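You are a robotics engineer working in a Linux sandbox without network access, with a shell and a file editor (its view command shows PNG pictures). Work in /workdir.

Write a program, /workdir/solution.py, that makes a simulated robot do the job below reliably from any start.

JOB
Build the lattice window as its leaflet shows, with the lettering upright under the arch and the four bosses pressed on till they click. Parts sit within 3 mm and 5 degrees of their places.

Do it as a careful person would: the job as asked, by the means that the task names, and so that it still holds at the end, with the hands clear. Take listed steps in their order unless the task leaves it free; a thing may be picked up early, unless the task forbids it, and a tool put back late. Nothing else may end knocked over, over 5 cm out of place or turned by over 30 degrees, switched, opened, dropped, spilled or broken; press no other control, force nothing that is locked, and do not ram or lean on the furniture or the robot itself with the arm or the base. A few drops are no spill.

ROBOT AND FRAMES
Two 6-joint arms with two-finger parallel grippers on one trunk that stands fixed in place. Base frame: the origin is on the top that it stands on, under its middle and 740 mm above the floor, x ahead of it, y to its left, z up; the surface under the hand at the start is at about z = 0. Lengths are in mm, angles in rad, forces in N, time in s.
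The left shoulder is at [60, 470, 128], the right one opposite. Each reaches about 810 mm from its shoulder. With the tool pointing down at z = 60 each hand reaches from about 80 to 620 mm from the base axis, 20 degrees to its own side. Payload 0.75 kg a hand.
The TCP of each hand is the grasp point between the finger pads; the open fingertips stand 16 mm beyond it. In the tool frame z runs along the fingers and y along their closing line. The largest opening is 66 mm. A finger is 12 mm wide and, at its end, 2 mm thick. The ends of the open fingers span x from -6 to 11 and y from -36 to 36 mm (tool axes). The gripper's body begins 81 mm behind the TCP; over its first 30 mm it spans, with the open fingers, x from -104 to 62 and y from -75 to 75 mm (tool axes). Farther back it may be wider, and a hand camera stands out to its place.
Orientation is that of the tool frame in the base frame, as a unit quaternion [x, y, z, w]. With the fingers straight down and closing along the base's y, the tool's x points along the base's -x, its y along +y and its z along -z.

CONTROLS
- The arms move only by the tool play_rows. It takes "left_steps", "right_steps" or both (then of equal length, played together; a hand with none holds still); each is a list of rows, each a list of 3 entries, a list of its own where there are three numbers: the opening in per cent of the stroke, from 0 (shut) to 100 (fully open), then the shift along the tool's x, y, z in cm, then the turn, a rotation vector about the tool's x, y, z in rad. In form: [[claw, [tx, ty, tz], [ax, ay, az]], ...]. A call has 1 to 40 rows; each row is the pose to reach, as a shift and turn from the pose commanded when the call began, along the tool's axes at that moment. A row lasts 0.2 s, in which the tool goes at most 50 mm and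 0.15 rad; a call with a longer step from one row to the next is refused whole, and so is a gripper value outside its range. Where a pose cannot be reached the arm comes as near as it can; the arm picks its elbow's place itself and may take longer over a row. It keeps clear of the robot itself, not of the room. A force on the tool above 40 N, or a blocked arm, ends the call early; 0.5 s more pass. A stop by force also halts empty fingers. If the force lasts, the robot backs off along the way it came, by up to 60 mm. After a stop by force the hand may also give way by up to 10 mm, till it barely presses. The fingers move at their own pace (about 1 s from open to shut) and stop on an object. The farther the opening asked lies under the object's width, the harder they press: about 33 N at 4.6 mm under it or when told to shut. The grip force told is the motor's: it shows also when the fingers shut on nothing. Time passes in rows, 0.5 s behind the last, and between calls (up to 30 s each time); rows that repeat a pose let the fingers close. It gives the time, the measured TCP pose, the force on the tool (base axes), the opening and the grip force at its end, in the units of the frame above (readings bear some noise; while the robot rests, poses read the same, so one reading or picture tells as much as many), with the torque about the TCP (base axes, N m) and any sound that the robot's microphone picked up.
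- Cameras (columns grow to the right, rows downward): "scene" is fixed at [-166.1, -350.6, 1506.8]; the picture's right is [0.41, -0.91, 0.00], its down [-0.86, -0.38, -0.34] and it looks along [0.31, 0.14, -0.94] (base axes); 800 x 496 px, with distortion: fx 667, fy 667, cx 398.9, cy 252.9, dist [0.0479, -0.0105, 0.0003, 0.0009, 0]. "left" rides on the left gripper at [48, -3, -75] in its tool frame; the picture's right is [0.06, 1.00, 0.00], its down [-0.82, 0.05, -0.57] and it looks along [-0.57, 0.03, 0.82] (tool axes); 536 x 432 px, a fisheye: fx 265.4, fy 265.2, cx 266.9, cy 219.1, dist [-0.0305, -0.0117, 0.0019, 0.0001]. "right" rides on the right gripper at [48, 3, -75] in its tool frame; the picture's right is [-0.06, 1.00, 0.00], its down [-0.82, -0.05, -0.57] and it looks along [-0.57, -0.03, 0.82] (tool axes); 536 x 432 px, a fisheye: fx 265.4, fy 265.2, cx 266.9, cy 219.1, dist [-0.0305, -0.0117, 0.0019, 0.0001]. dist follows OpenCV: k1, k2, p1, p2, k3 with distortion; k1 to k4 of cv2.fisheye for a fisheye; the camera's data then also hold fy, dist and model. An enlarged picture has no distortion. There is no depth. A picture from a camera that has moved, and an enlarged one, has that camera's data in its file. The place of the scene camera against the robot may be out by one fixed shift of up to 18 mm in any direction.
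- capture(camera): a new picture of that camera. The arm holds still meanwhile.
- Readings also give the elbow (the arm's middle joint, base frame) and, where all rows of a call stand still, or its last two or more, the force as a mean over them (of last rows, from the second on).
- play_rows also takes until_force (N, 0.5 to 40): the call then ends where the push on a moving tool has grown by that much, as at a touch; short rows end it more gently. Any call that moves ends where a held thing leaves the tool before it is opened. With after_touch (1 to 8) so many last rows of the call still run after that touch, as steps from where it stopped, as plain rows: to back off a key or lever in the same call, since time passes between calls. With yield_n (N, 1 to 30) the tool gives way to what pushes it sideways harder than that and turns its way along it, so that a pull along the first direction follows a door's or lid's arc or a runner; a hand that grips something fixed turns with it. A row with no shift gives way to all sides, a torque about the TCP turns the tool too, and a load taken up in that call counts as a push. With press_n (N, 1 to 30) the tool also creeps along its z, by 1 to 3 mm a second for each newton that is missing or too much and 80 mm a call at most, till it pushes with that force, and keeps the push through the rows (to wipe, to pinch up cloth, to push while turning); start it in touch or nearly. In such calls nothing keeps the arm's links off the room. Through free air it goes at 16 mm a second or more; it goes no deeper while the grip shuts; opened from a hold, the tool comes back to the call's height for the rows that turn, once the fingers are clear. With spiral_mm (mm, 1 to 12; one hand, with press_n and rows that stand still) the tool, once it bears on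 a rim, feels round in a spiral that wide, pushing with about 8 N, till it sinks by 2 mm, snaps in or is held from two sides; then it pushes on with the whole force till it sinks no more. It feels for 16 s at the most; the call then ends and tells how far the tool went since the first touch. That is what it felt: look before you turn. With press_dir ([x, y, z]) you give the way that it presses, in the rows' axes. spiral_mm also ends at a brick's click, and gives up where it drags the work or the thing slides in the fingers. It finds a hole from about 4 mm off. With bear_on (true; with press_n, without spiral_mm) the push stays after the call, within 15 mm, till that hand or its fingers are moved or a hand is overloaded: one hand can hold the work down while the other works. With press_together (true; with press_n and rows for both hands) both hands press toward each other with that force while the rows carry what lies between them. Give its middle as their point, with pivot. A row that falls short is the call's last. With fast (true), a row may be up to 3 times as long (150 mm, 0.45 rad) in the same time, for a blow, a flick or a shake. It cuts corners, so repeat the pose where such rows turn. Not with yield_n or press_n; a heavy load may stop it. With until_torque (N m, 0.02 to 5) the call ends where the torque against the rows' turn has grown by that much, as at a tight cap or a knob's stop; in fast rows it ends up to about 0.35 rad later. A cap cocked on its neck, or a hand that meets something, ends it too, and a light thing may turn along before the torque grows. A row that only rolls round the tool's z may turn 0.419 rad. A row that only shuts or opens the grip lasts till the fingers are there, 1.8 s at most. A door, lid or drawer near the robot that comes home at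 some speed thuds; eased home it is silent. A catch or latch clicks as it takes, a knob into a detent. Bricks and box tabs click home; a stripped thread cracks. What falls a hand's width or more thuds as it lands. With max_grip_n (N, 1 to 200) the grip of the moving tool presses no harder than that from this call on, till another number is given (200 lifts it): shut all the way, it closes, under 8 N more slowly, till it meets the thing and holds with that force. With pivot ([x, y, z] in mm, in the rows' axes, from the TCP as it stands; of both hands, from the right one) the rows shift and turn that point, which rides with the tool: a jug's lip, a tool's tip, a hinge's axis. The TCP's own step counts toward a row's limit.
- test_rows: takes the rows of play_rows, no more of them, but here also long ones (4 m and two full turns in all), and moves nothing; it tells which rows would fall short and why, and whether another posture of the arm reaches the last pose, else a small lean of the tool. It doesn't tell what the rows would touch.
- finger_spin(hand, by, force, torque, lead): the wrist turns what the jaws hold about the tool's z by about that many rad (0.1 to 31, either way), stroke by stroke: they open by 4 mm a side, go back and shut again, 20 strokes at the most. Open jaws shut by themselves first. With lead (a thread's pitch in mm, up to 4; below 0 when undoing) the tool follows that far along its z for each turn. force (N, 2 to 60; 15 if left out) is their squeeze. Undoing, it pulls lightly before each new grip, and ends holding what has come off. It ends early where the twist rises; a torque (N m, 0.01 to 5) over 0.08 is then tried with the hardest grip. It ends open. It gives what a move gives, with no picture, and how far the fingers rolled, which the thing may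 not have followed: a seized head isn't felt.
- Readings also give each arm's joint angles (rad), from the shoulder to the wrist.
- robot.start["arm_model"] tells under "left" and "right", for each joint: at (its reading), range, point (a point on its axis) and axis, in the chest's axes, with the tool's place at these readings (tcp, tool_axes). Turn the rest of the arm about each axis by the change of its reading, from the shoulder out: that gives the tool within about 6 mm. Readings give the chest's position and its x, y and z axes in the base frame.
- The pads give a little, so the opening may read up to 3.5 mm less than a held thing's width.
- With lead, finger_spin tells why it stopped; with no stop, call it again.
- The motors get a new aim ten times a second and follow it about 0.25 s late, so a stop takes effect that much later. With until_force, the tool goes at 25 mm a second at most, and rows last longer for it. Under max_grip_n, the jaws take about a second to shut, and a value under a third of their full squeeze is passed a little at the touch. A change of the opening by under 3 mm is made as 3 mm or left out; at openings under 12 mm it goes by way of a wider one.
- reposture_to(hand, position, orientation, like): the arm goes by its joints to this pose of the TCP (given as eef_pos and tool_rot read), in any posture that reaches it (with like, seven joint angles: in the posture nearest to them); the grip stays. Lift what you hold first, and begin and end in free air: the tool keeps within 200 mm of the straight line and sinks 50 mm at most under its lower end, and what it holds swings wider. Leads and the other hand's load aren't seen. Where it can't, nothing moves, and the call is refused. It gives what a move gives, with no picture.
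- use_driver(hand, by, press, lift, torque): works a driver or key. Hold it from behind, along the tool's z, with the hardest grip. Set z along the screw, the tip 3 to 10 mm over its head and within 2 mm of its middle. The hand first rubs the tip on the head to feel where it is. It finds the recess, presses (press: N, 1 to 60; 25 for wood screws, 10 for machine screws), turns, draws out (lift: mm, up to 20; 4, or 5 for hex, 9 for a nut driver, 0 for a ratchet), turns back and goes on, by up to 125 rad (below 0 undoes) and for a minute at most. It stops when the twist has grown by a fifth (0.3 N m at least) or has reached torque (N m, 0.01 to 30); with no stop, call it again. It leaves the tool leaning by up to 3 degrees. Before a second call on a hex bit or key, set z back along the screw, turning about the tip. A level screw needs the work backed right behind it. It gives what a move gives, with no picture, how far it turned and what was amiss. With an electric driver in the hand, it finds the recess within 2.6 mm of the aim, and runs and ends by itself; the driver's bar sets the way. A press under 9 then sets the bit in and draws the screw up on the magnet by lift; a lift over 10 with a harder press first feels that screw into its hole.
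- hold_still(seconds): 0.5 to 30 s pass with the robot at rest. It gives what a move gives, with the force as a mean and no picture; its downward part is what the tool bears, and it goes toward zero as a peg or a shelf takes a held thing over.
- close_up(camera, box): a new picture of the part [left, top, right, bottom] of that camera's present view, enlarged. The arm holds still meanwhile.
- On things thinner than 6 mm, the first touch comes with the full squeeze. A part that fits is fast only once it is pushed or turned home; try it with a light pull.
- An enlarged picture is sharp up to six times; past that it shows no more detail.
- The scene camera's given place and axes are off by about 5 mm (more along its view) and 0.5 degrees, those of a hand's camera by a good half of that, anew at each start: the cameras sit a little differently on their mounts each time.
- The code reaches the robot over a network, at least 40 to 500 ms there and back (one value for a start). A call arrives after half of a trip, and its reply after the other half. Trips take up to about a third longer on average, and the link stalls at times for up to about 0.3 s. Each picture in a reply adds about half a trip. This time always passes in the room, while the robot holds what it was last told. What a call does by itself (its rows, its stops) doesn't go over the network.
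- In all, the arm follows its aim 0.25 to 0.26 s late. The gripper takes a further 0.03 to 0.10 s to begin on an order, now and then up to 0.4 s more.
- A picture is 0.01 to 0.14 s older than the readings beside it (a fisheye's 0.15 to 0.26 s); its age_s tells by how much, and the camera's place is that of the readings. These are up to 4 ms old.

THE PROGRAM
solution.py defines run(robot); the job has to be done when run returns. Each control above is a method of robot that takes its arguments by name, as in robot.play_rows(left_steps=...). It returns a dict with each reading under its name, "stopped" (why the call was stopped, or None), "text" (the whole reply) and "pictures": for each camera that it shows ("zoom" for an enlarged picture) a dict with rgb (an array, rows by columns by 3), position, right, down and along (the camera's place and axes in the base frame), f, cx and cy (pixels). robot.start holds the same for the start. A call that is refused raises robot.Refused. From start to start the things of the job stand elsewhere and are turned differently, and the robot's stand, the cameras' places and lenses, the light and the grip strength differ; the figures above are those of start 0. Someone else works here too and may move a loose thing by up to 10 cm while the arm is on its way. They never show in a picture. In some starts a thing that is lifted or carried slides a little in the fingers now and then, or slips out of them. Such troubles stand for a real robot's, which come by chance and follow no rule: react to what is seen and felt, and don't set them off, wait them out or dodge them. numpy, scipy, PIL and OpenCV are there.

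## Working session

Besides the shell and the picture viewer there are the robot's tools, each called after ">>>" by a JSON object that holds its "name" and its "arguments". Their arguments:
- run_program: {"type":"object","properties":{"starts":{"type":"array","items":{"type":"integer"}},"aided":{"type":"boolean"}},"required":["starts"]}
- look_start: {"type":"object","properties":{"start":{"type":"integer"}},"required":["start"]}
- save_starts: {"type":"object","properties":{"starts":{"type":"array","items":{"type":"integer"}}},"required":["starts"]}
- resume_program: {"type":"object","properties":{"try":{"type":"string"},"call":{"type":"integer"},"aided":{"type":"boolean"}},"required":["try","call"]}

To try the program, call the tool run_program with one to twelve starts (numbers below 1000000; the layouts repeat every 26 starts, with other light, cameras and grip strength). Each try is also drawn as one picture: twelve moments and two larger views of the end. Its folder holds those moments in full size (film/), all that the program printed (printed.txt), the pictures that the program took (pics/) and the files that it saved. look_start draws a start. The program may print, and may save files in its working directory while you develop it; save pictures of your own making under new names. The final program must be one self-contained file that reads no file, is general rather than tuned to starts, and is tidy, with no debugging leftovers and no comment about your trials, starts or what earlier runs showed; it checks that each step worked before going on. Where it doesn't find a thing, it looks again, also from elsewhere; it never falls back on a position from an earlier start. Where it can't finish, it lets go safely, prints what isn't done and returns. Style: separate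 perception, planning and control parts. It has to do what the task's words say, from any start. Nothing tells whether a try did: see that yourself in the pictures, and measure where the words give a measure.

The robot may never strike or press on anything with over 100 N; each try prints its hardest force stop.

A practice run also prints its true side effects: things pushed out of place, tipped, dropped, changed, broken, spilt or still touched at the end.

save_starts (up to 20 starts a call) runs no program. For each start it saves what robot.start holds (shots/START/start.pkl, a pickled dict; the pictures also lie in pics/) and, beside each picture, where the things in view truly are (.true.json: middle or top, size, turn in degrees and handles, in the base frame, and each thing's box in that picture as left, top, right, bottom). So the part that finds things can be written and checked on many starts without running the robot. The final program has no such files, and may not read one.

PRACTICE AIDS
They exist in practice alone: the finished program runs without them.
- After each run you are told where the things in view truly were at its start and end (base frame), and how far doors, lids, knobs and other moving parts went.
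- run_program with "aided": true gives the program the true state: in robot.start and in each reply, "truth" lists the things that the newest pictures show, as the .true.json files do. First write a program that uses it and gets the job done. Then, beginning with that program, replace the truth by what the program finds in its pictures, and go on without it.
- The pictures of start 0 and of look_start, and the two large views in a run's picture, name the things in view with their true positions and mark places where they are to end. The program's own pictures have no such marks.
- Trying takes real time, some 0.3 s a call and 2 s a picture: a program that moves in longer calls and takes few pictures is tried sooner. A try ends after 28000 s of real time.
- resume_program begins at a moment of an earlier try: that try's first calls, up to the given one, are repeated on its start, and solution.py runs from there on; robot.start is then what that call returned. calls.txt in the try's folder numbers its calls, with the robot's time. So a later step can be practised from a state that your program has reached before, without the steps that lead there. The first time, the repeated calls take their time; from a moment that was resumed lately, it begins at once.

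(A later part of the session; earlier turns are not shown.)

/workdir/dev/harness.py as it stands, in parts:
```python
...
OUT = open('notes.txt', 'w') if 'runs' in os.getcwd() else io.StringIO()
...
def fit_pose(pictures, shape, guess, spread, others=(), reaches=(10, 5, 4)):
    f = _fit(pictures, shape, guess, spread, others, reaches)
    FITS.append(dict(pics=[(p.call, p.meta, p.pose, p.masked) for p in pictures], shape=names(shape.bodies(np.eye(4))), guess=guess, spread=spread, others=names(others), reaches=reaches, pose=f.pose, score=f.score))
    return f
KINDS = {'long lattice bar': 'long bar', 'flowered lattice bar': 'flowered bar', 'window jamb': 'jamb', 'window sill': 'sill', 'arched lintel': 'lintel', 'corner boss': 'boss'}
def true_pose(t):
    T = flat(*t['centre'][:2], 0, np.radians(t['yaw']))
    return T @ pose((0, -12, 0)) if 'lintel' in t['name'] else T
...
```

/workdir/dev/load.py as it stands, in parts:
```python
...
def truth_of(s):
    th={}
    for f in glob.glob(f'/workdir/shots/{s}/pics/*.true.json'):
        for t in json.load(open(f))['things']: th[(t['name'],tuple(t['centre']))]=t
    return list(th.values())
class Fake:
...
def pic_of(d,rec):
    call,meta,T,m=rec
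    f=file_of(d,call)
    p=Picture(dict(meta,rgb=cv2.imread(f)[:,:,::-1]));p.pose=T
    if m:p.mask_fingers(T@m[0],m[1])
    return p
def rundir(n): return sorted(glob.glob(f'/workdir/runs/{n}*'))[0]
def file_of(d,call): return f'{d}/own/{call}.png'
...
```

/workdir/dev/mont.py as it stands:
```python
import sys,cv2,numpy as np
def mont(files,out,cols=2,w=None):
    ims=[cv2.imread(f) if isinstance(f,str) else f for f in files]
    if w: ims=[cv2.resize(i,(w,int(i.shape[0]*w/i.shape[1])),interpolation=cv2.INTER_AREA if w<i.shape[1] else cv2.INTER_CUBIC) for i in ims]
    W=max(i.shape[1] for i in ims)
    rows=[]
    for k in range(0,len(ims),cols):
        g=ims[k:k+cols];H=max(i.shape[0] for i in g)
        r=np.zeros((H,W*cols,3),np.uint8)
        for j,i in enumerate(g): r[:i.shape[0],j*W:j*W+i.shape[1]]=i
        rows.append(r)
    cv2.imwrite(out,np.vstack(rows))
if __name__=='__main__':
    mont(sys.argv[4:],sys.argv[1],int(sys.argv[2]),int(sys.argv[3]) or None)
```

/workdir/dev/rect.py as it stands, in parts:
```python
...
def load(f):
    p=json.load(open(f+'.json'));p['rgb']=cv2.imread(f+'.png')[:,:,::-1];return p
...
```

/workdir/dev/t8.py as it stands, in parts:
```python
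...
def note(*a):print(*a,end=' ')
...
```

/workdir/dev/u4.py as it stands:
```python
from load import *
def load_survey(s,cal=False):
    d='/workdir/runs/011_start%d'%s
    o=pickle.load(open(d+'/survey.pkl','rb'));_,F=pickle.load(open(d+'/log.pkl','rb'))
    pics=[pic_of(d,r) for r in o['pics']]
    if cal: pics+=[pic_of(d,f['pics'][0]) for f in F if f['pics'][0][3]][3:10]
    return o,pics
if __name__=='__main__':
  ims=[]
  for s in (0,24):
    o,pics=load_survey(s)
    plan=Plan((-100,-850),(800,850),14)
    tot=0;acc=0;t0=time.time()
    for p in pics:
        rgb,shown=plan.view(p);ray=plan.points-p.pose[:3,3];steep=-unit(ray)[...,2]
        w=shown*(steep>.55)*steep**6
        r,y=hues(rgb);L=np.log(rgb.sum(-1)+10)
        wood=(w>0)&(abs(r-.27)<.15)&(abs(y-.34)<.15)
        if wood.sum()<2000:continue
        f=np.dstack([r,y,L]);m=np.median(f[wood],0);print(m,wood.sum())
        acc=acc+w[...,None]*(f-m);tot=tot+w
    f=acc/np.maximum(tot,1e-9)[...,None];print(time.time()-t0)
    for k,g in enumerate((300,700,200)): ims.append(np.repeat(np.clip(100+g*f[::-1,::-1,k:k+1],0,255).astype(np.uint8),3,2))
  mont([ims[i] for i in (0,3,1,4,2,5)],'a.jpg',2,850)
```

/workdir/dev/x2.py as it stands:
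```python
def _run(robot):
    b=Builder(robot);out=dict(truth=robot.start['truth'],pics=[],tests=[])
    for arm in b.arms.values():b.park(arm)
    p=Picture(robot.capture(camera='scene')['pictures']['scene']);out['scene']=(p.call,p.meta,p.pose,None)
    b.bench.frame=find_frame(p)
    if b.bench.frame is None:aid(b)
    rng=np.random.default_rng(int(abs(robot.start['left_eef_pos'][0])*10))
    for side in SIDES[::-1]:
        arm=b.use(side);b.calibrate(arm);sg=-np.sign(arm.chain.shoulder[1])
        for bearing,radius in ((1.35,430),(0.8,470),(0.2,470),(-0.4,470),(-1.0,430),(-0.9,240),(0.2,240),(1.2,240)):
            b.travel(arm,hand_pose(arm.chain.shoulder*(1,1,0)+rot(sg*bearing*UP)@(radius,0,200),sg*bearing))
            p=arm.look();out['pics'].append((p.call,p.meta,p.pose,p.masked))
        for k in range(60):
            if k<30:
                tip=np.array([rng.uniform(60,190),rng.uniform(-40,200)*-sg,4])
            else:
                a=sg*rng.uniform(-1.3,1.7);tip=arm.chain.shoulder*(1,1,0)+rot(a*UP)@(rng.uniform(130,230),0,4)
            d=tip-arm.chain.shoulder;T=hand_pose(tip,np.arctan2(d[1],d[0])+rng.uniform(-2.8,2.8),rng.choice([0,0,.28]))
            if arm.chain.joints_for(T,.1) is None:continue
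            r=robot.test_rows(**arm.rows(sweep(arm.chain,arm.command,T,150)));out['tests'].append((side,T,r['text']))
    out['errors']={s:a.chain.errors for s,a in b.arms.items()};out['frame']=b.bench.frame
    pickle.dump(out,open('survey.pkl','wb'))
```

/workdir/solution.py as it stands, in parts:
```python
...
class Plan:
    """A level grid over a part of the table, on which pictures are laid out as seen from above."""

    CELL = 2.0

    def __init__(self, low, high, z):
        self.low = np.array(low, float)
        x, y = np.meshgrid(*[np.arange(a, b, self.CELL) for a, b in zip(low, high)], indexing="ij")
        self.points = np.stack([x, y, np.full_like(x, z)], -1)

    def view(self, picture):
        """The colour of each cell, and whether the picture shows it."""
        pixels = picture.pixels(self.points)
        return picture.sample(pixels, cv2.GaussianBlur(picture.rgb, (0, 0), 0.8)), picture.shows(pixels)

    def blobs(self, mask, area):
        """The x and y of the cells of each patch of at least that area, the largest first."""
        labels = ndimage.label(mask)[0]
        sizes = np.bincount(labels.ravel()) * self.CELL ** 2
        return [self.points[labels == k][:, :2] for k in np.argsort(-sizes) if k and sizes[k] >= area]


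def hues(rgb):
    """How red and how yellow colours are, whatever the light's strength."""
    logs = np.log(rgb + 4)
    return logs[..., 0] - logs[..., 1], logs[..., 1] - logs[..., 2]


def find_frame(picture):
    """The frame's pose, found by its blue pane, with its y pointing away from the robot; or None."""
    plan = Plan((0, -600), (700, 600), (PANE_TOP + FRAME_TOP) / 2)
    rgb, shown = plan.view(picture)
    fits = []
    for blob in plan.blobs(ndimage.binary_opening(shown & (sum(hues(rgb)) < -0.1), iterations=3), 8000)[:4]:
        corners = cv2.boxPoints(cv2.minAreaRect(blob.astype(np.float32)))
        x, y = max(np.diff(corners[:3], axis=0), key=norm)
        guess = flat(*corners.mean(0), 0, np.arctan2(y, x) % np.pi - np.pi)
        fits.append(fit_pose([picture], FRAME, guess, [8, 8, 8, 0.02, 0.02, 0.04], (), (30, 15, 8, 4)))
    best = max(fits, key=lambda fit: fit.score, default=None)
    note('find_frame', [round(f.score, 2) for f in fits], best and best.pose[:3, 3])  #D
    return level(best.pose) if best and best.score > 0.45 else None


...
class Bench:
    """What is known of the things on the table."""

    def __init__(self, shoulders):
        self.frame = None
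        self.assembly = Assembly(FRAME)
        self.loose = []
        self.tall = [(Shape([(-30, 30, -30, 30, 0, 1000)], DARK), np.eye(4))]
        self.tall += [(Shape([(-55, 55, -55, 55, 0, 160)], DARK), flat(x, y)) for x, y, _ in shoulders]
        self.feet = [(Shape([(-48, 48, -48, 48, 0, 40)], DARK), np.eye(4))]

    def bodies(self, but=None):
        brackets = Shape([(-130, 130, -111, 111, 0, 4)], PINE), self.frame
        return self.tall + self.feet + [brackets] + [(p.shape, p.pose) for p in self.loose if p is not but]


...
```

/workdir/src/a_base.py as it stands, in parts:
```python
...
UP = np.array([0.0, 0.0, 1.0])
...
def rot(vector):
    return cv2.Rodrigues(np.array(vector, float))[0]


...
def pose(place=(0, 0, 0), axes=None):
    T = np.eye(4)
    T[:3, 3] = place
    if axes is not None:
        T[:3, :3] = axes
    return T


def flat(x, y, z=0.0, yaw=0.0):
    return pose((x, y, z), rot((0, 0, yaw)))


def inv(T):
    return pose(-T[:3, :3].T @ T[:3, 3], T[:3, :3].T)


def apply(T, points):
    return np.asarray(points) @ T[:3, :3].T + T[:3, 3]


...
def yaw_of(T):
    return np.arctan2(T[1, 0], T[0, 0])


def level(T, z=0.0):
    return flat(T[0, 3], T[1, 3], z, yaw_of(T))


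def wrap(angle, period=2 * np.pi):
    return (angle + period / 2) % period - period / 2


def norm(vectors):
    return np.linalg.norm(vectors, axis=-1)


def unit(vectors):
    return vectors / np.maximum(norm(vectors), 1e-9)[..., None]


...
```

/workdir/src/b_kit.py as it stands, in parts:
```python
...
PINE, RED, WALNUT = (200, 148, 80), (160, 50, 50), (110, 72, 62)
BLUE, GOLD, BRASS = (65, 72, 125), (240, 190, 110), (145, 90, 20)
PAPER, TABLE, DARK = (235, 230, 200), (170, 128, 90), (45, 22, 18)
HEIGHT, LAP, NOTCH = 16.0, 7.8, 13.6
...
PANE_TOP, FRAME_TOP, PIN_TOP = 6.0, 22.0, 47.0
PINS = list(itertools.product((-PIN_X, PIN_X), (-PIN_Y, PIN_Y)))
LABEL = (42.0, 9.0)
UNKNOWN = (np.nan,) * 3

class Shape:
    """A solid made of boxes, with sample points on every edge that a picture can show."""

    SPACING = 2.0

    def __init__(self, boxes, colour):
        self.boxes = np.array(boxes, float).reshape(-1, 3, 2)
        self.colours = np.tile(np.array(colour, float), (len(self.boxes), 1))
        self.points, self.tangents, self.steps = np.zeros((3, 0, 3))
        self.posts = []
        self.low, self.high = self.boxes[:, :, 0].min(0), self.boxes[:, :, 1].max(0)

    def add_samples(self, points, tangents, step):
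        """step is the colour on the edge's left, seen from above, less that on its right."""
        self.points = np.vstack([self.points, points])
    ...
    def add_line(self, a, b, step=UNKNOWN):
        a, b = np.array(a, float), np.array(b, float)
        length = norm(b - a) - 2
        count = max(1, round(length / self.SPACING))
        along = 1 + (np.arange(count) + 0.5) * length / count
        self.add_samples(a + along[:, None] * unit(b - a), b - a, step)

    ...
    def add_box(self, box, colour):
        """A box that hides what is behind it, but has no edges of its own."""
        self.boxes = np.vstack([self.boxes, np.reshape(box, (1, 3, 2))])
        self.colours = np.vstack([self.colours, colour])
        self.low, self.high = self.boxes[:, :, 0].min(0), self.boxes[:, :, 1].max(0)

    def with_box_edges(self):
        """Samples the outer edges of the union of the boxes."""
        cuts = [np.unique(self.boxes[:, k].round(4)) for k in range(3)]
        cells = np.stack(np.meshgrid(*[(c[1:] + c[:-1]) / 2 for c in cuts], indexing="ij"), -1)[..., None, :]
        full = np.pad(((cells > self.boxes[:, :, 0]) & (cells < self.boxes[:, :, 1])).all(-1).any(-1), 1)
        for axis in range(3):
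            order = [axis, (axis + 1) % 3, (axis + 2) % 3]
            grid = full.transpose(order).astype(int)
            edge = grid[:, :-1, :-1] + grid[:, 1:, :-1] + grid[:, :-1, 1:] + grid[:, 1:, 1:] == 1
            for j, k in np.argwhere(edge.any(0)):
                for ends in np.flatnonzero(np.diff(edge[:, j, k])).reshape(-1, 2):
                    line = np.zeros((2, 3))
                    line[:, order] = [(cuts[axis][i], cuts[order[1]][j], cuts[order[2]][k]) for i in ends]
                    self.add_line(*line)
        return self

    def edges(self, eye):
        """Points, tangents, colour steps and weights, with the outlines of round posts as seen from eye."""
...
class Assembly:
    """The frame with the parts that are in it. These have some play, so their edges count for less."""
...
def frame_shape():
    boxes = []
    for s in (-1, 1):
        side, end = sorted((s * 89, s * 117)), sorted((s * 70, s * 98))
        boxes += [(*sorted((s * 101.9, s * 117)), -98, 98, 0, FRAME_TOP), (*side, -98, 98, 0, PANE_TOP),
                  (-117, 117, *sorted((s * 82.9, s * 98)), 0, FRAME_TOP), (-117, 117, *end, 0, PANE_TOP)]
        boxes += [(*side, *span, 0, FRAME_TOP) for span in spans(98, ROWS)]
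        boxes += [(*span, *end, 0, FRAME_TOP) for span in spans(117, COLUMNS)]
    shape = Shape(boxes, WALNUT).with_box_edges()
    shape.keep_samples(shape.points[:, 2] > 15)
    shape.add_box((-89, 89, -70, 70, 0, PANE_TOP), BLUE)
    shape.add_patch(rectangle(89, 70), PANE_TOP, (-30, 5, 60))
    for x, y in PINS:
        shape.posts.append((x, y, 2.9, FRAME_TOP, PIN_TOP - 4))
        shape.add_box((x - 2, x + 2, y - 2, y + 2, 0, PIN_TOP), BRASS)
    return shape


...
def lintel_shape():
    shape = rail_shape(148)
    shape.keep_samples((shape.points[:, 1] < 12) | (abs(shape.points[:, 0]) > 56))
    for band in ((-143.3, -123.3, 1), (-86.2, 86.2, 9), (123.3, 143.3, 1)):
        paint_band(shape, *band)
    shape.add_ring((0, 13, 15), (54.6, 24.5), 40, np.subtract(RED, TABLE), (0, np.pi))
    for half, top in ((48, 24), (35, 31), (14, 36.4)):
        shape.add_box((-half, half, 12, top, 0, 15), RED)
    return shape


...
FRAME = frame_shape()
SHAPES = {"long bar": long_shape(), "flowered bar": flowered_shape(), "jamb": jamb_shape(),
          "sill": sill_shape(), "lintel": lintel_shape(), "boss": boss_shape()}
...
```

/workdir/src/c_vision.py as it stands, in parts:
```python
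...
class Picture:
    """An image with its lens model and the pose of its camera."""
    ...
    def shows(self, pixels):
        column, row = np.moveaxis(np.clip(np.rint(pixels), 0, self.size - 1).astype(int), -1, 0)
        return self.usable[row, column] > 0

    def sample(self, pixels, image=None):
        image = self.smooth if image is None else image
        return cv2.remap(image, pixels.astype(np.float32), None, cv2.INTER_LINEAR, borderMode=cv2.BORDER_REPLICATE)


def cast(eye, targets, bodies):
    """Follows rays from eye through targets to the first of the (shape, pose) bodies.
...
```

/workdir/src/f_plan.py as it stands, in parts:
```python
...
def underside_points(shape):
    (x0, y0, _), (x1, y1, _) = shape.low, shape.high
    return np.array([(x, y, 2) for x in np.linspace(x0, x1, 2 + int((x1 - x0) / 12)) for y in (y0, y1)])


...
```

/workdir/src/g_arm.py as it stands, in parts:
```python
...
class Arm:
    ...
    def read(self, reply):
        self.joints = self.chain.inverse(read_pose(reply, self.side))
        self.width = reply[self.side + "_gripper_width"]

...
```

View /workdir/dev/a.jpg

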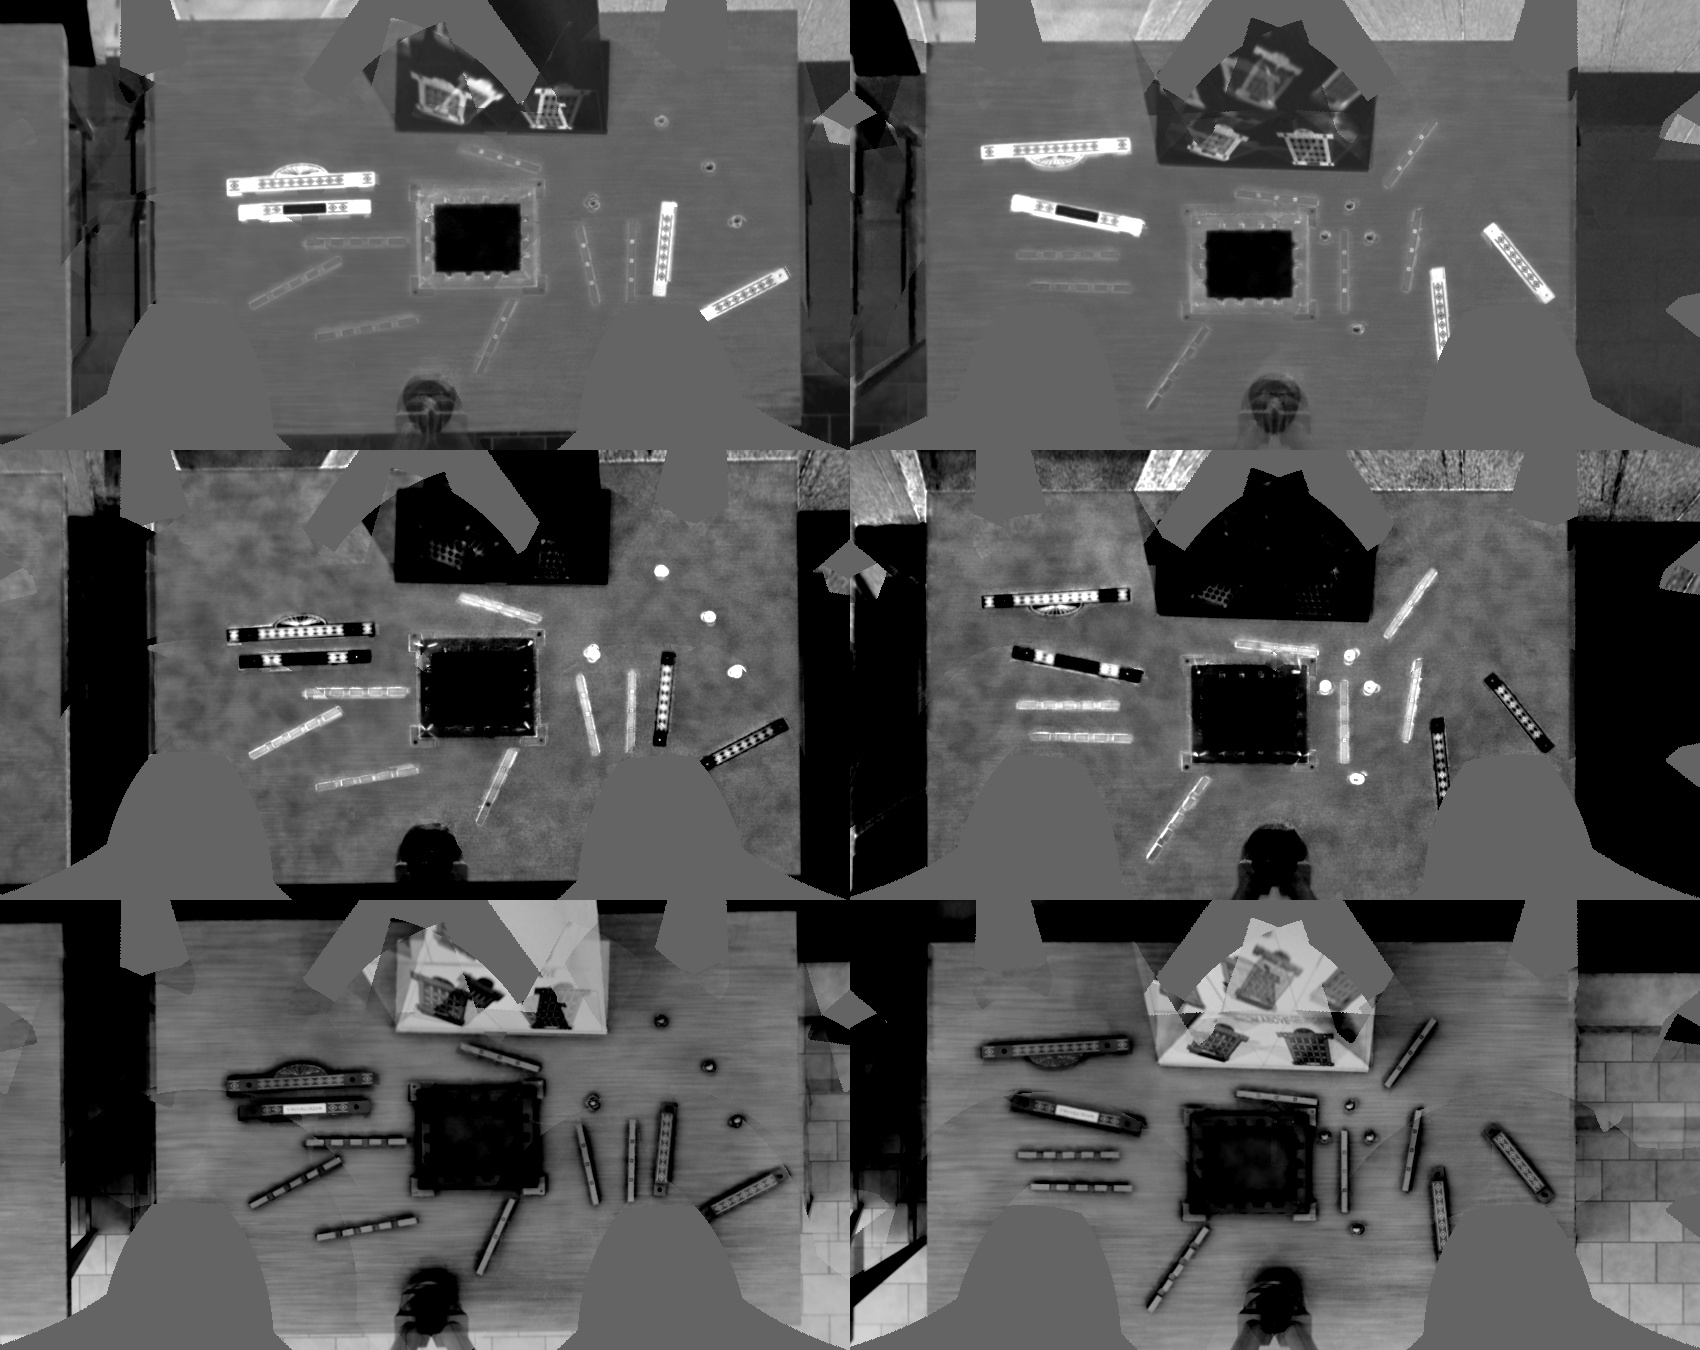

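```bash
cd /workdir/dev; grep -n -A14 "MOVE sill" ../runs/009*/notes.txt | cut -c1-120 | head -30; cat > u5.py <<'E'
from load import *
d=rundir('009');_,F=pickle.load(open(d+'/log.pkl','rb'))
cs=[f['pics'][0][0] for f in F if f['shape'][0][0]=='sill'];print(cs)
mont([cv2.imread('/workdir/runs/011_start24/own/3.png')]+[cv2.imread(file_of(d,c)) for c in cs[:3]],'a.jpg',2,640)
E
python3 u5.py; ls ../runs/009*/ | head -20
```

```text
../runs/009_start1/notes.txt:272:332 MOVE sill left 0.04 seat 0 from [378. 333.] to [236. -0.] grip 0.00 0.00
../runs/009_start1/notes.txt-273-334   part 0.90 553.00 [-0.6 -0. 0.4 -0.1 5.7 0.2]
../runs/009_start1/notes.txt-274-335    appr [-1.1 -0.8] 1.52 -0.28 -0.10 [-0. -2. 3.6 7.7 -2.8 -4.5]
../runs/009_start1/notes.txt-275-336    appr [0.1 0.9] 0.96 1.09 1.18 [-2.9 -2.2 -1.6 1.2 4.8 -6.3]
../runs/009_start1/notes.txt-276-337   part 0.88 521.00 [ 0.1 -0.1 0.6 0. 1.5 -0.2]
../runs/009_start1/notes.txt-277-338   at grip [ 0.9 0.3 2.1 1.1 -0.4 0.4]
../runs/009_start1/notes.txt-278-339   width 25.60 [0.5 0.3 2.3 1.1 2.4 0.4]
../runs/009_start1/notes.txt-279-341   held 0.85 476.00 [ 0.5 0.4 2.3 -0.7 -9.9 0.4]
../runs/009_start1/notes.txt-280-343   frame 0.79 307.84 [ 1.3 0.8 -0.3 -1.3 -5.5 1.3]
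../runs/009_start1/notes.txt-281-343   held 0.86 470.00 [-0.1 -0.2 -0. -2.2 7.1 -0.9]
../runs/009_start1/notes.txt-282-344    appr [-0.6 -0.5] 0.86 -2.78 -0.90 [ 3.8 6.9 -5.6 -6. 3.8 4.5]
../runs/009_start1/notes.txt-283-345   frame 0.76 221.53 [ 0.8 1. -0.1 -1.1 -2.2 1. ]
../runs/009_start1/notes.txt-284-346   held 0.86 475.00 [ 0. 0.1 -0.1 0.8 -5.8 0.7]
../runs/009_start1/notes.txt-285-347    appr [-0.3 0.3] 0.59 -1.27 -1.14 [ 0.1 0.5 3.4 0.1 -3.3 1.7]
../runs/009_start1/notes.txt-286-348    appr [-0.8 0.1] 0.98 0.18 1.05 [ 1.8 0.7 -3.3 -0.9 5.8 0.9]
[334, 337, 341, 343, 346, 356]
../runs/009_start1/:
calls.txt
film
film.png
log.pkl
notes.txt
own
pics
printed.txt
solution.py

../runs/009_start4/:
calls.txt
film
film.png
log.pkl
notes.txt
own
pics
printed.txt
```

View /workdir/dev/a.jpg

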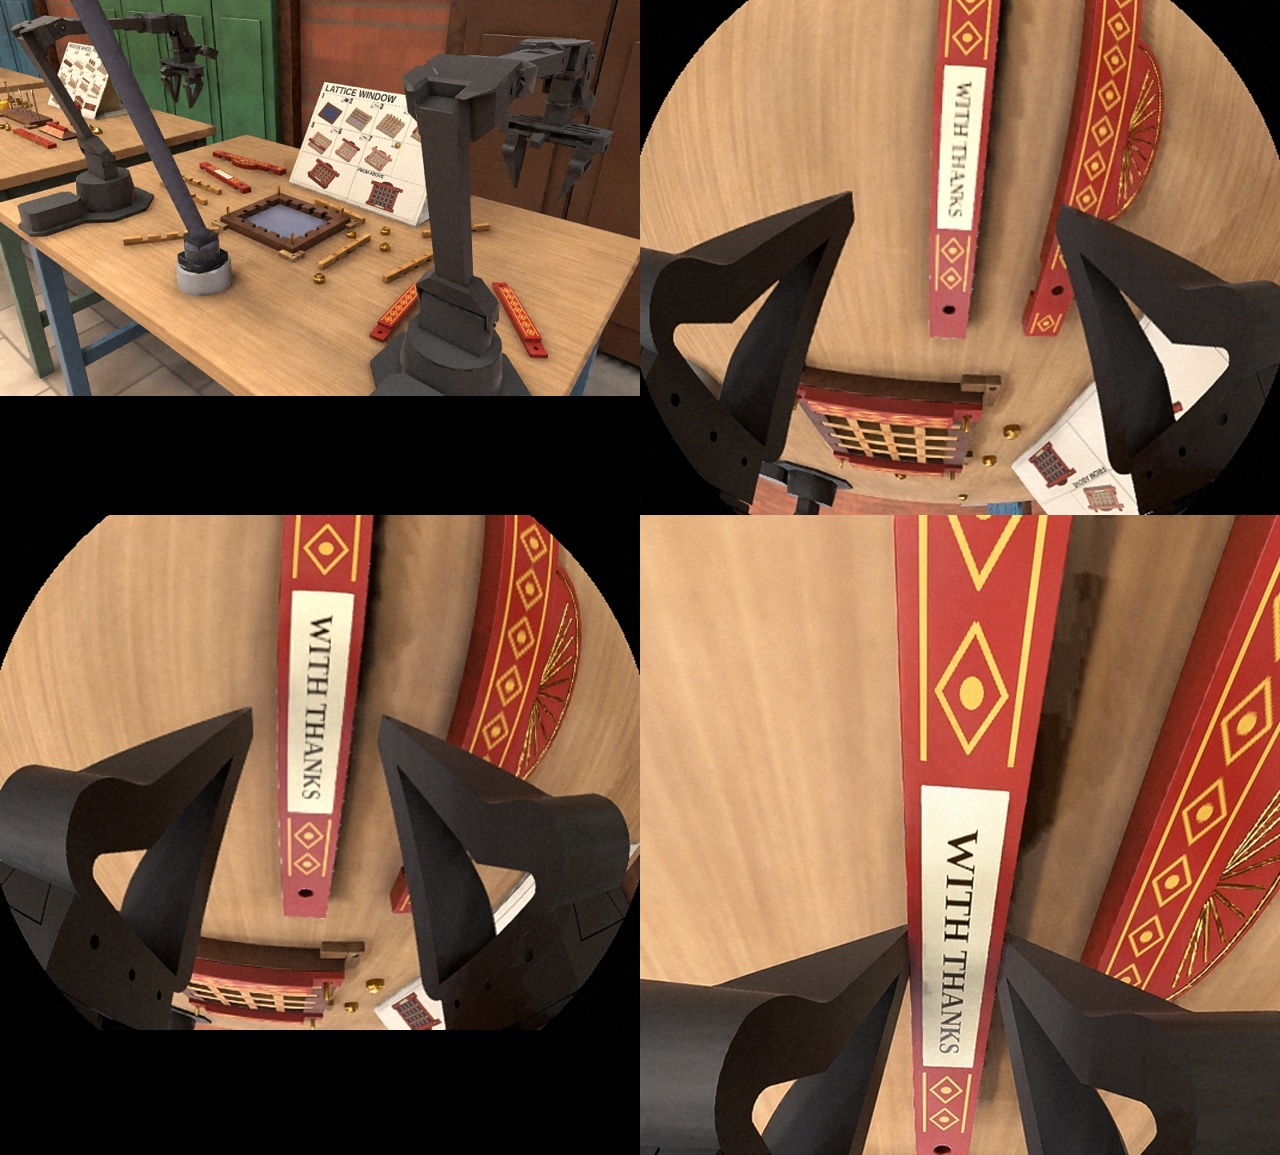

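```bash
cd /workdir; python3 - <<'E'
import re
p='src/b_kit.py';s=open(p).read()
s=s.replace('''        self.low, self.high = self.boxes[:, :, 0].min(0), self.boxes[:, :, 1].max(0)

    def add_samples''','''        self.low, self.high = self.boxes[:, :, 0].min(0), self.boxes[:, :, 1].max(0)
        self.hull = self.boxes

    def add_samples''')
s=s.replace('''    """A solid made of boxes, with sample points on every edge that a picture can show."""''','''    """A solid made of boxes, with sample points on every edge that a picture can show.

    Its hull is a few coarser boxes to keep clear of.
    """''')
s=s.replace('''                    self.add_line(*line)
        return self
''','''                    self.add_line(*line)
        self.hull = np.array([np.c_[self.low, self.high]])
        return self
''')
s=s.replace('''        shape.add_box((x - 2, x + 2, y - 2, y + 2, 0, PIN_TOP), BRASS)
''','''        shape.add_box((x - 2, x + 2, y - 2, y + 2, 0, PIN_TOP), BRASS)
    shape.hull = np.vstack([np.reshape(rails, (4, 3, 2)), shape.boxes[-5:]])
''')
s=s.replace('''    boxes = []
    for s in (-1, 1):
        side, end = sorted((s * 89, s * 117)), sorted((s * 70, s * 98))
''','''    boxes, rails = [], []
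    for s in (-1, 1):
        side, end = sorted((s * 89, s * 117)), sorted((s * 70, s * 98))
        rails += [(*side, -98, 98, 0, FRAME_TOP), (-117, 117, *end, 0, FRAME_TOP)]
''')
s=s.replace('''        shape.add_box((-half, half, 12, top, 0, 15), RED)
''','''        shape.add_box((-half, half, 12, top, 0, 15), RED)
    shape.hull = np.vstack([shape.hull, shape.boxes[-3:] + [(-7, 7), (0, 1), (0, 1)]])
''')
s=s.replace('''LABEL = (42.0, 9.0)
''','''LABEL, LETTERING = (42.0, 9.0), "WITH THANKS"
''')
open(p,'w').write(s)
E
cat > src/d_scene.py <<'E'
class Plan:
    """A level grid over a part of the table, on which pictures are laid out as seen from above."""

    CELL = 2.0

    def __init__(self, low, high, z):
        x, y = np.meshgrid(*[np.arange(a, b, self.CELL) for a, b in zip(low, high)], indexing="ij")
        self.points = np.stack([x, y, np.full_like(x, z)], -1)

    def view(self, picture):
        """The colour of each cell, and whether the picture shows it."""
        pixels = picture.pixels(self.points)
        return picture.sample(pixels, cv2.GaussianBlur(picture.rgb, (0, 0), 0.8)), picture.shows(pixels)

    def blobs(self, mask, least, most=np.inf):
        """The cells of each patch whose area lies between these bounds, the largest patch first."""
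        labels = ndimage.label(mask)[0]
        areas = np.bincount(labels.ravel()) * self.CELL ** 2
        return [self.points[labels == k] for k in np.argsort(-areas) if k and least <= areas[k] <= most]


def hues(rgb):
    """How red and how yellow colours are, whatever the light's strength."""
    logs = np.log(np.add(rgb, 4))
    return logs[..., 0] - logs[..., 1], logs[..., 1] - logs[..., 2]


def find_frame(picture, slack=1.0):
    """The frame's pose, found by its blue pane, with its y pointing away from the robot; or None."""
    plan = Plan((0, -600), (700, 600), (PANE_TOP + FRAME_TOP) / 2)
    rgb, shown = plan.view(picture)
    spread = slack * np.array([8, 8, 8, 0.02, 0.02, 0.04])
    for warmth in (-0.1, 0.05, -0.3, 0.2):
        for blob in plan.blobs(ndimage.binary_opening(shown & (sum(hues(rgb)) < warmth), iterations=3), 8e3, 4e4):
            corners = cv2.boxPoints(cv2.minAreaRect(blob[:, :2].astype(np.float32)))
            x, y = max(np.diff(corners[:3], axis=0), key=norm)
            guess = flat(*corners.mean(0), 0, np.arctan2(y, x) % np.pi - np.pi)
            fit = fit_pose([picture], FRAME, guess, spread, (), (30, 15, 8, 4))
            note('find_frame', warmth, fit.score, fit.pose[:3, 3])  #D
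            if fit.score > 0.55:
                return level(fit.pose)
    return None


class Mosaic:
    """The table from above, pieced together from pictures: how much redder, yellower and lighter than bare wood."""

    def __init__(self, pictures, known):
        eyes = np.array([picture.pose[:3, 3] for picture in pictures])
        self.pictures, self.known = pictures, known
        self.plan = Plan(eyes.min(0)[:2] - 350, eyes.max(0)[:2] + 350, HEIGHT - 2)
        screens = [(Shape(shape.hull + (-2, 2), DARK), T) for shape, T in known]
        sums, total = np.zeros(self.plan.points.shape), np.zeros(self.plan.points.shape[:2])
        for picture, eye in zip(pictures, eyes):
            rgb, shown = self.plan.view(picture)
            steepness = unit(eye - self.plan.points)[..., 2]
            shown &= steepness > 0.55
            shown[shown] = cast(eye, self.plan.points[shown], screens)[0] > 1
            tones = np.dstack([*hues(rgb), np.log(rgb.sum(-1) + 10)])
            wood = shown & (abs(tones[..., :2] - hues(TABLE)) < 0.17).all(-1)
            if wood.sum() > 2000:
                tones -= np.median(tones[wood], axis=0)
                # What is grey is mostly the robot or the leaflet, and may hide what another picture shows.
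                weight = shown * steepness ** 6 * np.where(tones[..., :2].sum(-1) < -0.25, 0.02, 1)
                sums += weight[..., None] * tones
                total += weight
        self.seen = total > 0
        self.red, self.yellow, self.light = np.moveaxis(sums / np.maximum(total, 1e-9)[..., None], -1, 0)

    def table_outline(self, near):
        """The corners of the stretch of wood that has the most of itself near this point."""
        wood = ndimage.binary_opening(self.seen & (abs(self.red) < 0.08) & (abs(self.yellow) < 0.1), iterations=3)
        cells = max(self.plan.blobs(wood, 2e4) or [self.plan.points[self.seen]],
                    key=lambda blob: (norm(blob - near) < 300).sum())
        return cv2.convexHull(cells[:, :2].astype(np.float32))

    def leaflet(self, outline):
        """The leaflet as a body that leans back from the foot of the largest pale patch on the table; or None."""
        pale = ndimage.binary_opening((self.red + self.yellow < -0.3) & (self.light > -0.1), iterations=2)
        for blob in self.plan.blobs(pale, 8e3):
            front = blob[np.unique(blob[:, 1], return_index=True)[1]]
            front = front[[depth_in(outline, point) > 30 for point in front]]
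            if len(front) > 60:
                foot, length = longest_run(front, 8, gap=200)
                steps = [(0.45 * z - 10, 190, -length / 2 - 5, length / 2 + 5, z, z + 25) for z in range(0, 275, 25)]
                return Shape(steps, PAPER), flat(*foot[:2, 3], 0, yaw_of(foot) - np.pi / 2)
        return None

    def parts(self):
        """The parts that lie on the table. Colour tells where to look, the edges tell which part it is."""
        red = ndimage.binary_fill_holes(ndimage.binary_closing(self.red > 0.35, iterations=2))
        found = []
        for mask, width, kinds in ((red, 26, ("jamb", "sill", "lintel")), (self.yellow > 0.33, 22, ("boss",)),
                                   (self.yellow > 0.06, 16, ("long bar", "flowered bar"))):
            least = 200 if kinds == ("boss",) else 50 * width
            for blob in self.plan.blobs(ndimage.binary_opening(ndimage.binary_closing(mask), iterations=2), least, 3e4):
                for _ in range(4):
                    for part in found:
                        blob = blob[~beside(blob, part.pose, part.shape.low - 8, part.shape.high + 8)]
                    if len(blob) * Plan.CELL ** 2 < least:
                        break
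                    run, length = longest_run(blob, width)
                    best = max((self.examine(kind, T) for kind in kinds for T in placings(kind, run, length)),
                               key=lambda part: part.score)
                    note('  blob', best.kind, best.score, best.pose[:2, 3], length)  #D
                    if best.score > Part.LEAST_SCORE:
                        found.append(best)
                    else:
                        blob = blob[~beside(blob, run, (-length / 2, -width), (length / 2, width))]
        return found

    def examine(self, kind, guess):
        """Fits a part to the two pictures that show its place best."""
        points = apply(guess, underside_points(SHAPES[kind]))

        def quality(picture):
            rays = picture.pose[:3, 3] - points
            return (picture.shows(picture.pixels(points)) * unit(rays)[:, 2] ** 2 / np.maximum(norm(rays), 250)).sum()

        fits = []
        for picture in sorted(self.pictures, key=quality)[-2:]:
            reach = round(10 * picture.focal[0] / norm(picture.pose[:3, 3] - guess[:3, 3]))
            fits.append(fit_pose([picture], SHAPES[kind], guess, [4, 3, 1, 0.004, 0.004, 0.02], self.known,
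                                 (max(reach, 10), 7, 4)))
        weights = [fit.count + 1e-6 for fit in fits]
        return Part(kind, level(fits[-1].pose), np.average([fit.score for fit in fits], weights=weights))


def depth_in(outline, point):
    return cv2.pointPolygonTest(outline, (float(point[0]), float(point[1])), True)


def beside(points, T, low, high):
    """Which points lie, seen from above, within these bounds in the axes of T."""
    local = apply(inv(T), points)[:, :2]
    return ((local >= low[:2]) & (local <= high[:2])).all(1)


def longest_run(points, width, gap=25):
    """The straight strip of this width that holds the most points: its pose and its length."""
    best, most = None, 0
    for yaw in np.radians(np.arange(180)):
        local = points @ rot(yaw * UP)
        across = np.sort(local[:, 1])
        counts = np.searchsorted(across, across + width) - np.arange(len(across))
        inside = local[abs(local[:, 1] - across[counts.argmax()] - width / 2) <= width / 2 + 1e-6]
        merit = len(inside) * (1 - inside[:, 1].var() / width ** 2)
        if merit > most:
            best, most = (yaw, inside[np.argsort(inside[:, 0])]), merit
    yaw, inside = best
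    run = max(np.split(inside, np.flatnonzero(np.diff(inside[:, 0]) > gap) + 1), key=len)
    return flat(0, 0, 0, yaw) @ flat(run[[0, -1], 0].mean(), run[:, 1].mean()), run[-1, 0] - run[0, 0]


def placings(kind, run, length):
    """The poses in which a part may lie on a strip: in its middle if it is as long, else at either end."""
    spare = length / 2 - SHAPES[kind].high[0]
    shifts = (0,) if abs(spare) < 5 else (0, spare - 1, 1 - spare)
    return [run @ flat(x, 0, 0, turn) for x in shifts for turn in ((0, np.pi) if kind == "lintel" else (0,))]


def lettering_sense(picture, sill):
    """Above zero if the lettering on a sill with this pose reads along its x, below zero if against it."""
    def strip(ink):
        x, y, width, height = cv2.boundingRect((ink > 0.45 * ink.max()).astype(np.uint8))
        ink = cv2.resize(ink[y:y + height + 1, x:x + width + 1], (200, 24), interpolation=cv2.INTER_AREA)
        return cv2.GaussianBlur(np.pad(ink, ((3, 3), (10, 10))), (0, 0), 1.5)

    def likeness(ink):
        return np.mean([cv2.matchTemplate(ink[:, x - 7:x + 32], model[1:-1, x:x + 25], cv2.TM_CCOEFF_NORMED).max()
                        for x in range(10, 190, 12)])

    page = cv2.putText(np.zeros((120, 700), np.uint8), LETTERING, (20, 80), cv2.FONT_HERSHEY_TRIPLEX, 2, 255, 3)
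    model = strip(page.astype(np.float32))
    x, y = np.meshgrid(np.arange(2 - LABEL[0], LABEL[0] - 2, 0.2), np.arange(LABEL[1] - 2, 2 - LABEL[1], -0.2))
    grey = picture.sample(picture.pixels(apply(sill, np.dstack([x, y, np.full_like(x, HEIGHT)]))), picture.rgb[..., 1])
    seen = strip(1 - grey / (1 + ndimage.grey_closing(grey, 25)))
    return likeness(seen) - likeness(seen[::-1, ::-1].copy())


class Part:
    """A loose part, and the share of its edges that showed when it was found."""

    LEAST_SCORE = 0.45

    def __init__(self, kind, T, score=1.0):
        self.kind, self.shape, self.pose, self.score = kind, SHAPES[kind], T, score


class Bench:
    """What is known of the things on the table."""

    def __init__(self, shoulders):
        self.frame = None
        self.assembly = Assembly(FRAME)
        self.loose = []
        self.tall = [(Shape([(-30, 30, -30, 30, 0, 1000)], DARK), np.eye(4))]
        self.tall += [(Shape([(-55, 55, -55, 55, 0, 160)], DARK), flat(x, y)) for x, y, _ in shoulders]
        self.feet = [(Shape([(-48, 48, -48, 48, 0, 40)], DARK), np.eye(4))]

    def bodies(self, but=None):
        brackets = Shape([(-130, 130, -111, 111, 0, 4)], PINE), self.frame
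        return self.tall + self.feet + [brackets] + [(p.shape, p.pose) for p in self.loose if p is not but]


E
cd dev; cat > u6.py <<'E'
from u4 import *
import load
for s in map(int,sys.argv[1:]):
    o,pics=load_survey(s,True);t0=time.time()
    m=Mosaic(pics,[(FRAME,o['frame'])]);t1=time.time()
    out=m.table_outline(o['frame'][:3,3]);lf=m.leaflet(out)
    print(s,'table',out[:,0].min(0),out[:,0].max(0),'leaflet',lf and (lf[1][:2,3],np.degrees(yaw_of(lf[1])),lf[0].high[1]*2))
    P=m.parts();print('time',t1-t0,time.time()-t1)
    tf=[t for t in o['truth'] if t['name']=='window frame'][0];A=o['frame']@inv(true_pose(tf))
    tr=[(KINDS[t['name']],A@true_pose(t)) for t in truth_of(s) if t['name'] in KINDS]
    for p in P:
        k,T=min(tr,key=lambda t:norm((t[1]-p.pose)[:2,3]));e=inv(T)@p.pose
        print('  ',p.kind,round(p.score,2),'' if k==p.kind else 'WRONG '+k,e[:2,3],round(np.degrees(wrap(yaw_of(e),2*np.pi if k=='lintel' else np.pi)),1))
    print([l[2:] for l in OUT.getvalue().split('\n') if l and float(l.split('[')[0].split()[-1])<=.45]);OUT.seek(0);OUT.truncate()
E
python3 u6.py 0 24 | sed 's/np.float..//g'
cat > u7.py <<'E'
from load import *
d=rundir('009');_,F=pickle.load(open(d+'/log.pkl','rb'))
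for f in F:
    if f['shape'][0][0]=='sill': p=pic_of(d,f['pics'][0]);print(lettering_sense(p,f['pose']),lettering_sense(p,f['pose']@flat(0,0,0,np.pi)))
o=pickle.load(open('/workdir/runs/011_start24/survey.pkl','rb'));print(find_frame(pic_of('/workdir/runs/011_start24',o['scene'])))
for s in range(26): find_frame(Picture(Fake(s).start['pictures']['scene']))
print(OUT.getvalue().replace('0 find_frame','').replace('\n',';'))
E
python3 u7.py
```

```text
0 table [ -69.14 -760.54] [778.86 559.46] leaflet (array([ 532.42, -329.42]), (-2.0000000000000027), (80.02715688474171))
time 3.4207825660705566 11.351439714431763
   lintel 0.76  [ 0.02 -0.38] 0.2
   sill 0.76  [-0.23  0.42] -0.3
   jamb 0.74  [2.76 0.05] -0.0
   jamb 0.7  [2.63 3.19] -0.3
   boss 0.47 WRONG long bar [-634.42  443.71] -24.6
   boss 0.56 WRONG lintel [-777.77    8.06] 129.4
   boss 0.61 WRONG lintel [-714.29    5.22] 87.4
   boss 0.82  [3.87 3.63] 22.4
   boss 0.8  [-1.88 -1.7 ] -40.6
   boss 0.82  [0.65 2.29] -69.6
   long bar 0.67  [ 0.03 -0.09] -0.2
   flowered bar 0.7  [-0.85  0.57] -0.4
   long bar 0.75  [-0.01  0.1 ] 0.0
   flowered bar 0.74  [1.68 0.26] -0.3
   long bar 0.68  [-0.02 -0.09] 0.5
   flowered bar 0.73  [2.44 0.45] -0.1
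   flowered bar 0.76  [-0.21  0.23] 0.4
['  blob sill 0.27 [ 327.12 1113.25] 160.00', '  blob jamb 0.27 [ 437.21 1165.79] 76.53', '  blob boss 0.42 [333.72 999.69] 23.90', '  blob long bar 0.44 [ 282.26 1057.33] 170.00', '  blob flowered bar 0.44 [ 334.1 1089.34] 96.00', '  blob long bar 0.42 [859.15 146.36] 76.49', '  blob flowered bar 0.45 [ 445.45 1158.09] 59.98']
24 table [-114.88 -600.87] [717.12 717.13] leaflet (array([518.28,  31.05]), (-18.0), (113.09208241692335))
time 3.250534772872925 14.856131315231323
   lintel 0.67  [-0.53 -0.63] 0.4
   sill 0.68  [ 0.17 -1.24] -0.2
   jamb 0.85  [ 0.52 -1.35] -0.3
   jamb 0.86  [ 0.45 -0.07] -0.4
   boss 0.66 WRONG lintel [680.85  94.58] -4.0
   boss 0.71  [-0.77  0.58] -41.0
   boss 0.83  [-1.71  0.67] 51.0
   flowered bar 0.71  [ 0.76 -0.38] -0.3
   long bar 0.69  [-0.04 -0.51] 0.1
   flowered bar 0.81  [ 1.01 -0.2 ] -0.4
   flowered bar 0.81  [0.89 0.05] -0.1
   long bar 0.67  [0.1  0.78] 0.0
   flowered bar 0.86  [1.06 0.63] -0.5
   long bar 0.67  [0.43 0.32] -0.6
   long bar 0.46 WRONG lintel [ 534.88 -258.38] -2.6
['  blob long bar 0.12 [694.85 795.99] 190.94', '  blob long bar 0.18 [756.25 736.32] 149.46', '  blob long bar 0.18 [661.17 799.14] 86.00', '  blob flowered bar 0.16 [795.68 722.8 ] 119.22', '  blob flowered bar 0.13 [766.63 202.02] 179.73', '  blob flowered bar 0.14 [793.6 205.01] 151.60', '  blob flowered bar 0.11 [747.72 173.22] 139.94', '  blob long bar 0.12 [839.15 161.86] 78.89', '  blob flowered bar 0.34 [-10.06 856.82] 198.00', '  blob flowered bar 0.07 [ 809.85 -460.82] 58.00', '  blob flowered bar 0.10 [483.5 798.08] 62.00', '  blob long bar 0.24 [520.71 855.08] 76.00', '  blob long bar 0.18 [ 389.79 -151.69] 46.50', '  blob long bar 0.18 [ 142.9 -241.81] 42.00']
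0.37484714 -0.37538204
0.4029732 -0.39589334
0.4057136 -0.41127434
0.41651955 -0.4142
0.40377942 -0.41354966
0.3846484 -0.3803985
[[ -0.     1.     0.   273.94]
 [ -1.    -0.    -0.    47.35]
 [ -0.     0.     1.     0.  ]
 [  0.     0.     0.     1.  ]]
 0.05 0.22 [196.69 372.52 -5.38]; 0.05 0.90 [273.94 47.35 -0.06]; -0.10 0.84 [ 321.94 -106.08 -0.07]; -0.10 0.76 [316.45 9.51 6.38]; -0.10 0.77 [266.42 51.36 2.6 ]; -0.10 0.50 [308.67 -89.82 -6.63]; 0.05 0.21 [ 78.26 -416.87 6.36]; -0.30 0.50 [308.67 -89.82 -6.63]; 0.20 0.21 [ 78.69 -416.52 3.78]; 0.20 0.23 [ 66.42 488.86 8.23]; -0.10 0.74 [327.23 1.16 15.66]; -0.10 0.68 [313.91 116.2 9.19]; -0.10 0.71 [313.6 97.67 10.37]; -0.10 0.75 [324.14 -14.42 8.97]; -0.10 0.78 [ 321.2 -107.22 -3.64]; -0.10 0.75 [315.19 8.67 2.88]; -0.10 0.74 [322.69 -8.47 8.76]; -0.10 0.63 [324.6 104.81 9.74]; -0.10 0.80 [ 306.87 -100.15 9.12]; -0.10 0.85 [335.9 -10.13 15.74]; -0.10 0.71 [325.43 2.39 8.92]; -0.10 0.56 [331.58 110.03 4.62]; -0.10 0.60 [321.8 -4.51 6.95]; -0.10 0.78 [332.73 1.24 12.62]; -0.10 0.80 [319.89 111.06 18.58]; -0.10 0.68 [319.17 -7.24 7.73]; -0.10 0.80 [311.3 -8.03 0.63]; -0.10 0.81 [316.64 -84.66 3.06]; -0.10 0.71 [318.71 93.14 -6.31]; -0.10 0.74 [320.61 20.69 12.44]; 0.05 0.18 [196.18 351.69 -3.95]; 0.05 0.90 [273.62 47.03 0.14]; -0.10 0.75 [303.04 44.69 14.46];
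```

```bash
cd /workdir/dev; cat > u8.py <<'E'
from u4 import *
ims=[]
for s in (0,24):
    o,pics=load_survey(s,True)
    m=Mosaic(pics,[(FRAME,o['frame'])]);P=m.plan.points
    i=np.flatnonzero((P[:,0,0]>100)&(P[:,0,0]<750))[::-1];j=np.flatnonzero((P[0,:,1]>-600)&(P[0,:,1]<300))[::-1]
    for f in (np.dstack([100+m.yellow*250]*3),np.dstack([(m.yellow>.33),(m.red+m.yellow<-.3)&(m.light>-.1),~m.seen])*255.):
        ims.append(np.clip(f,0,255).astype(np.uint8)[i][:,j])
mont(ims,'a.jpg',2,750)
E
python3 u8.py
```

```text
(no output)
```

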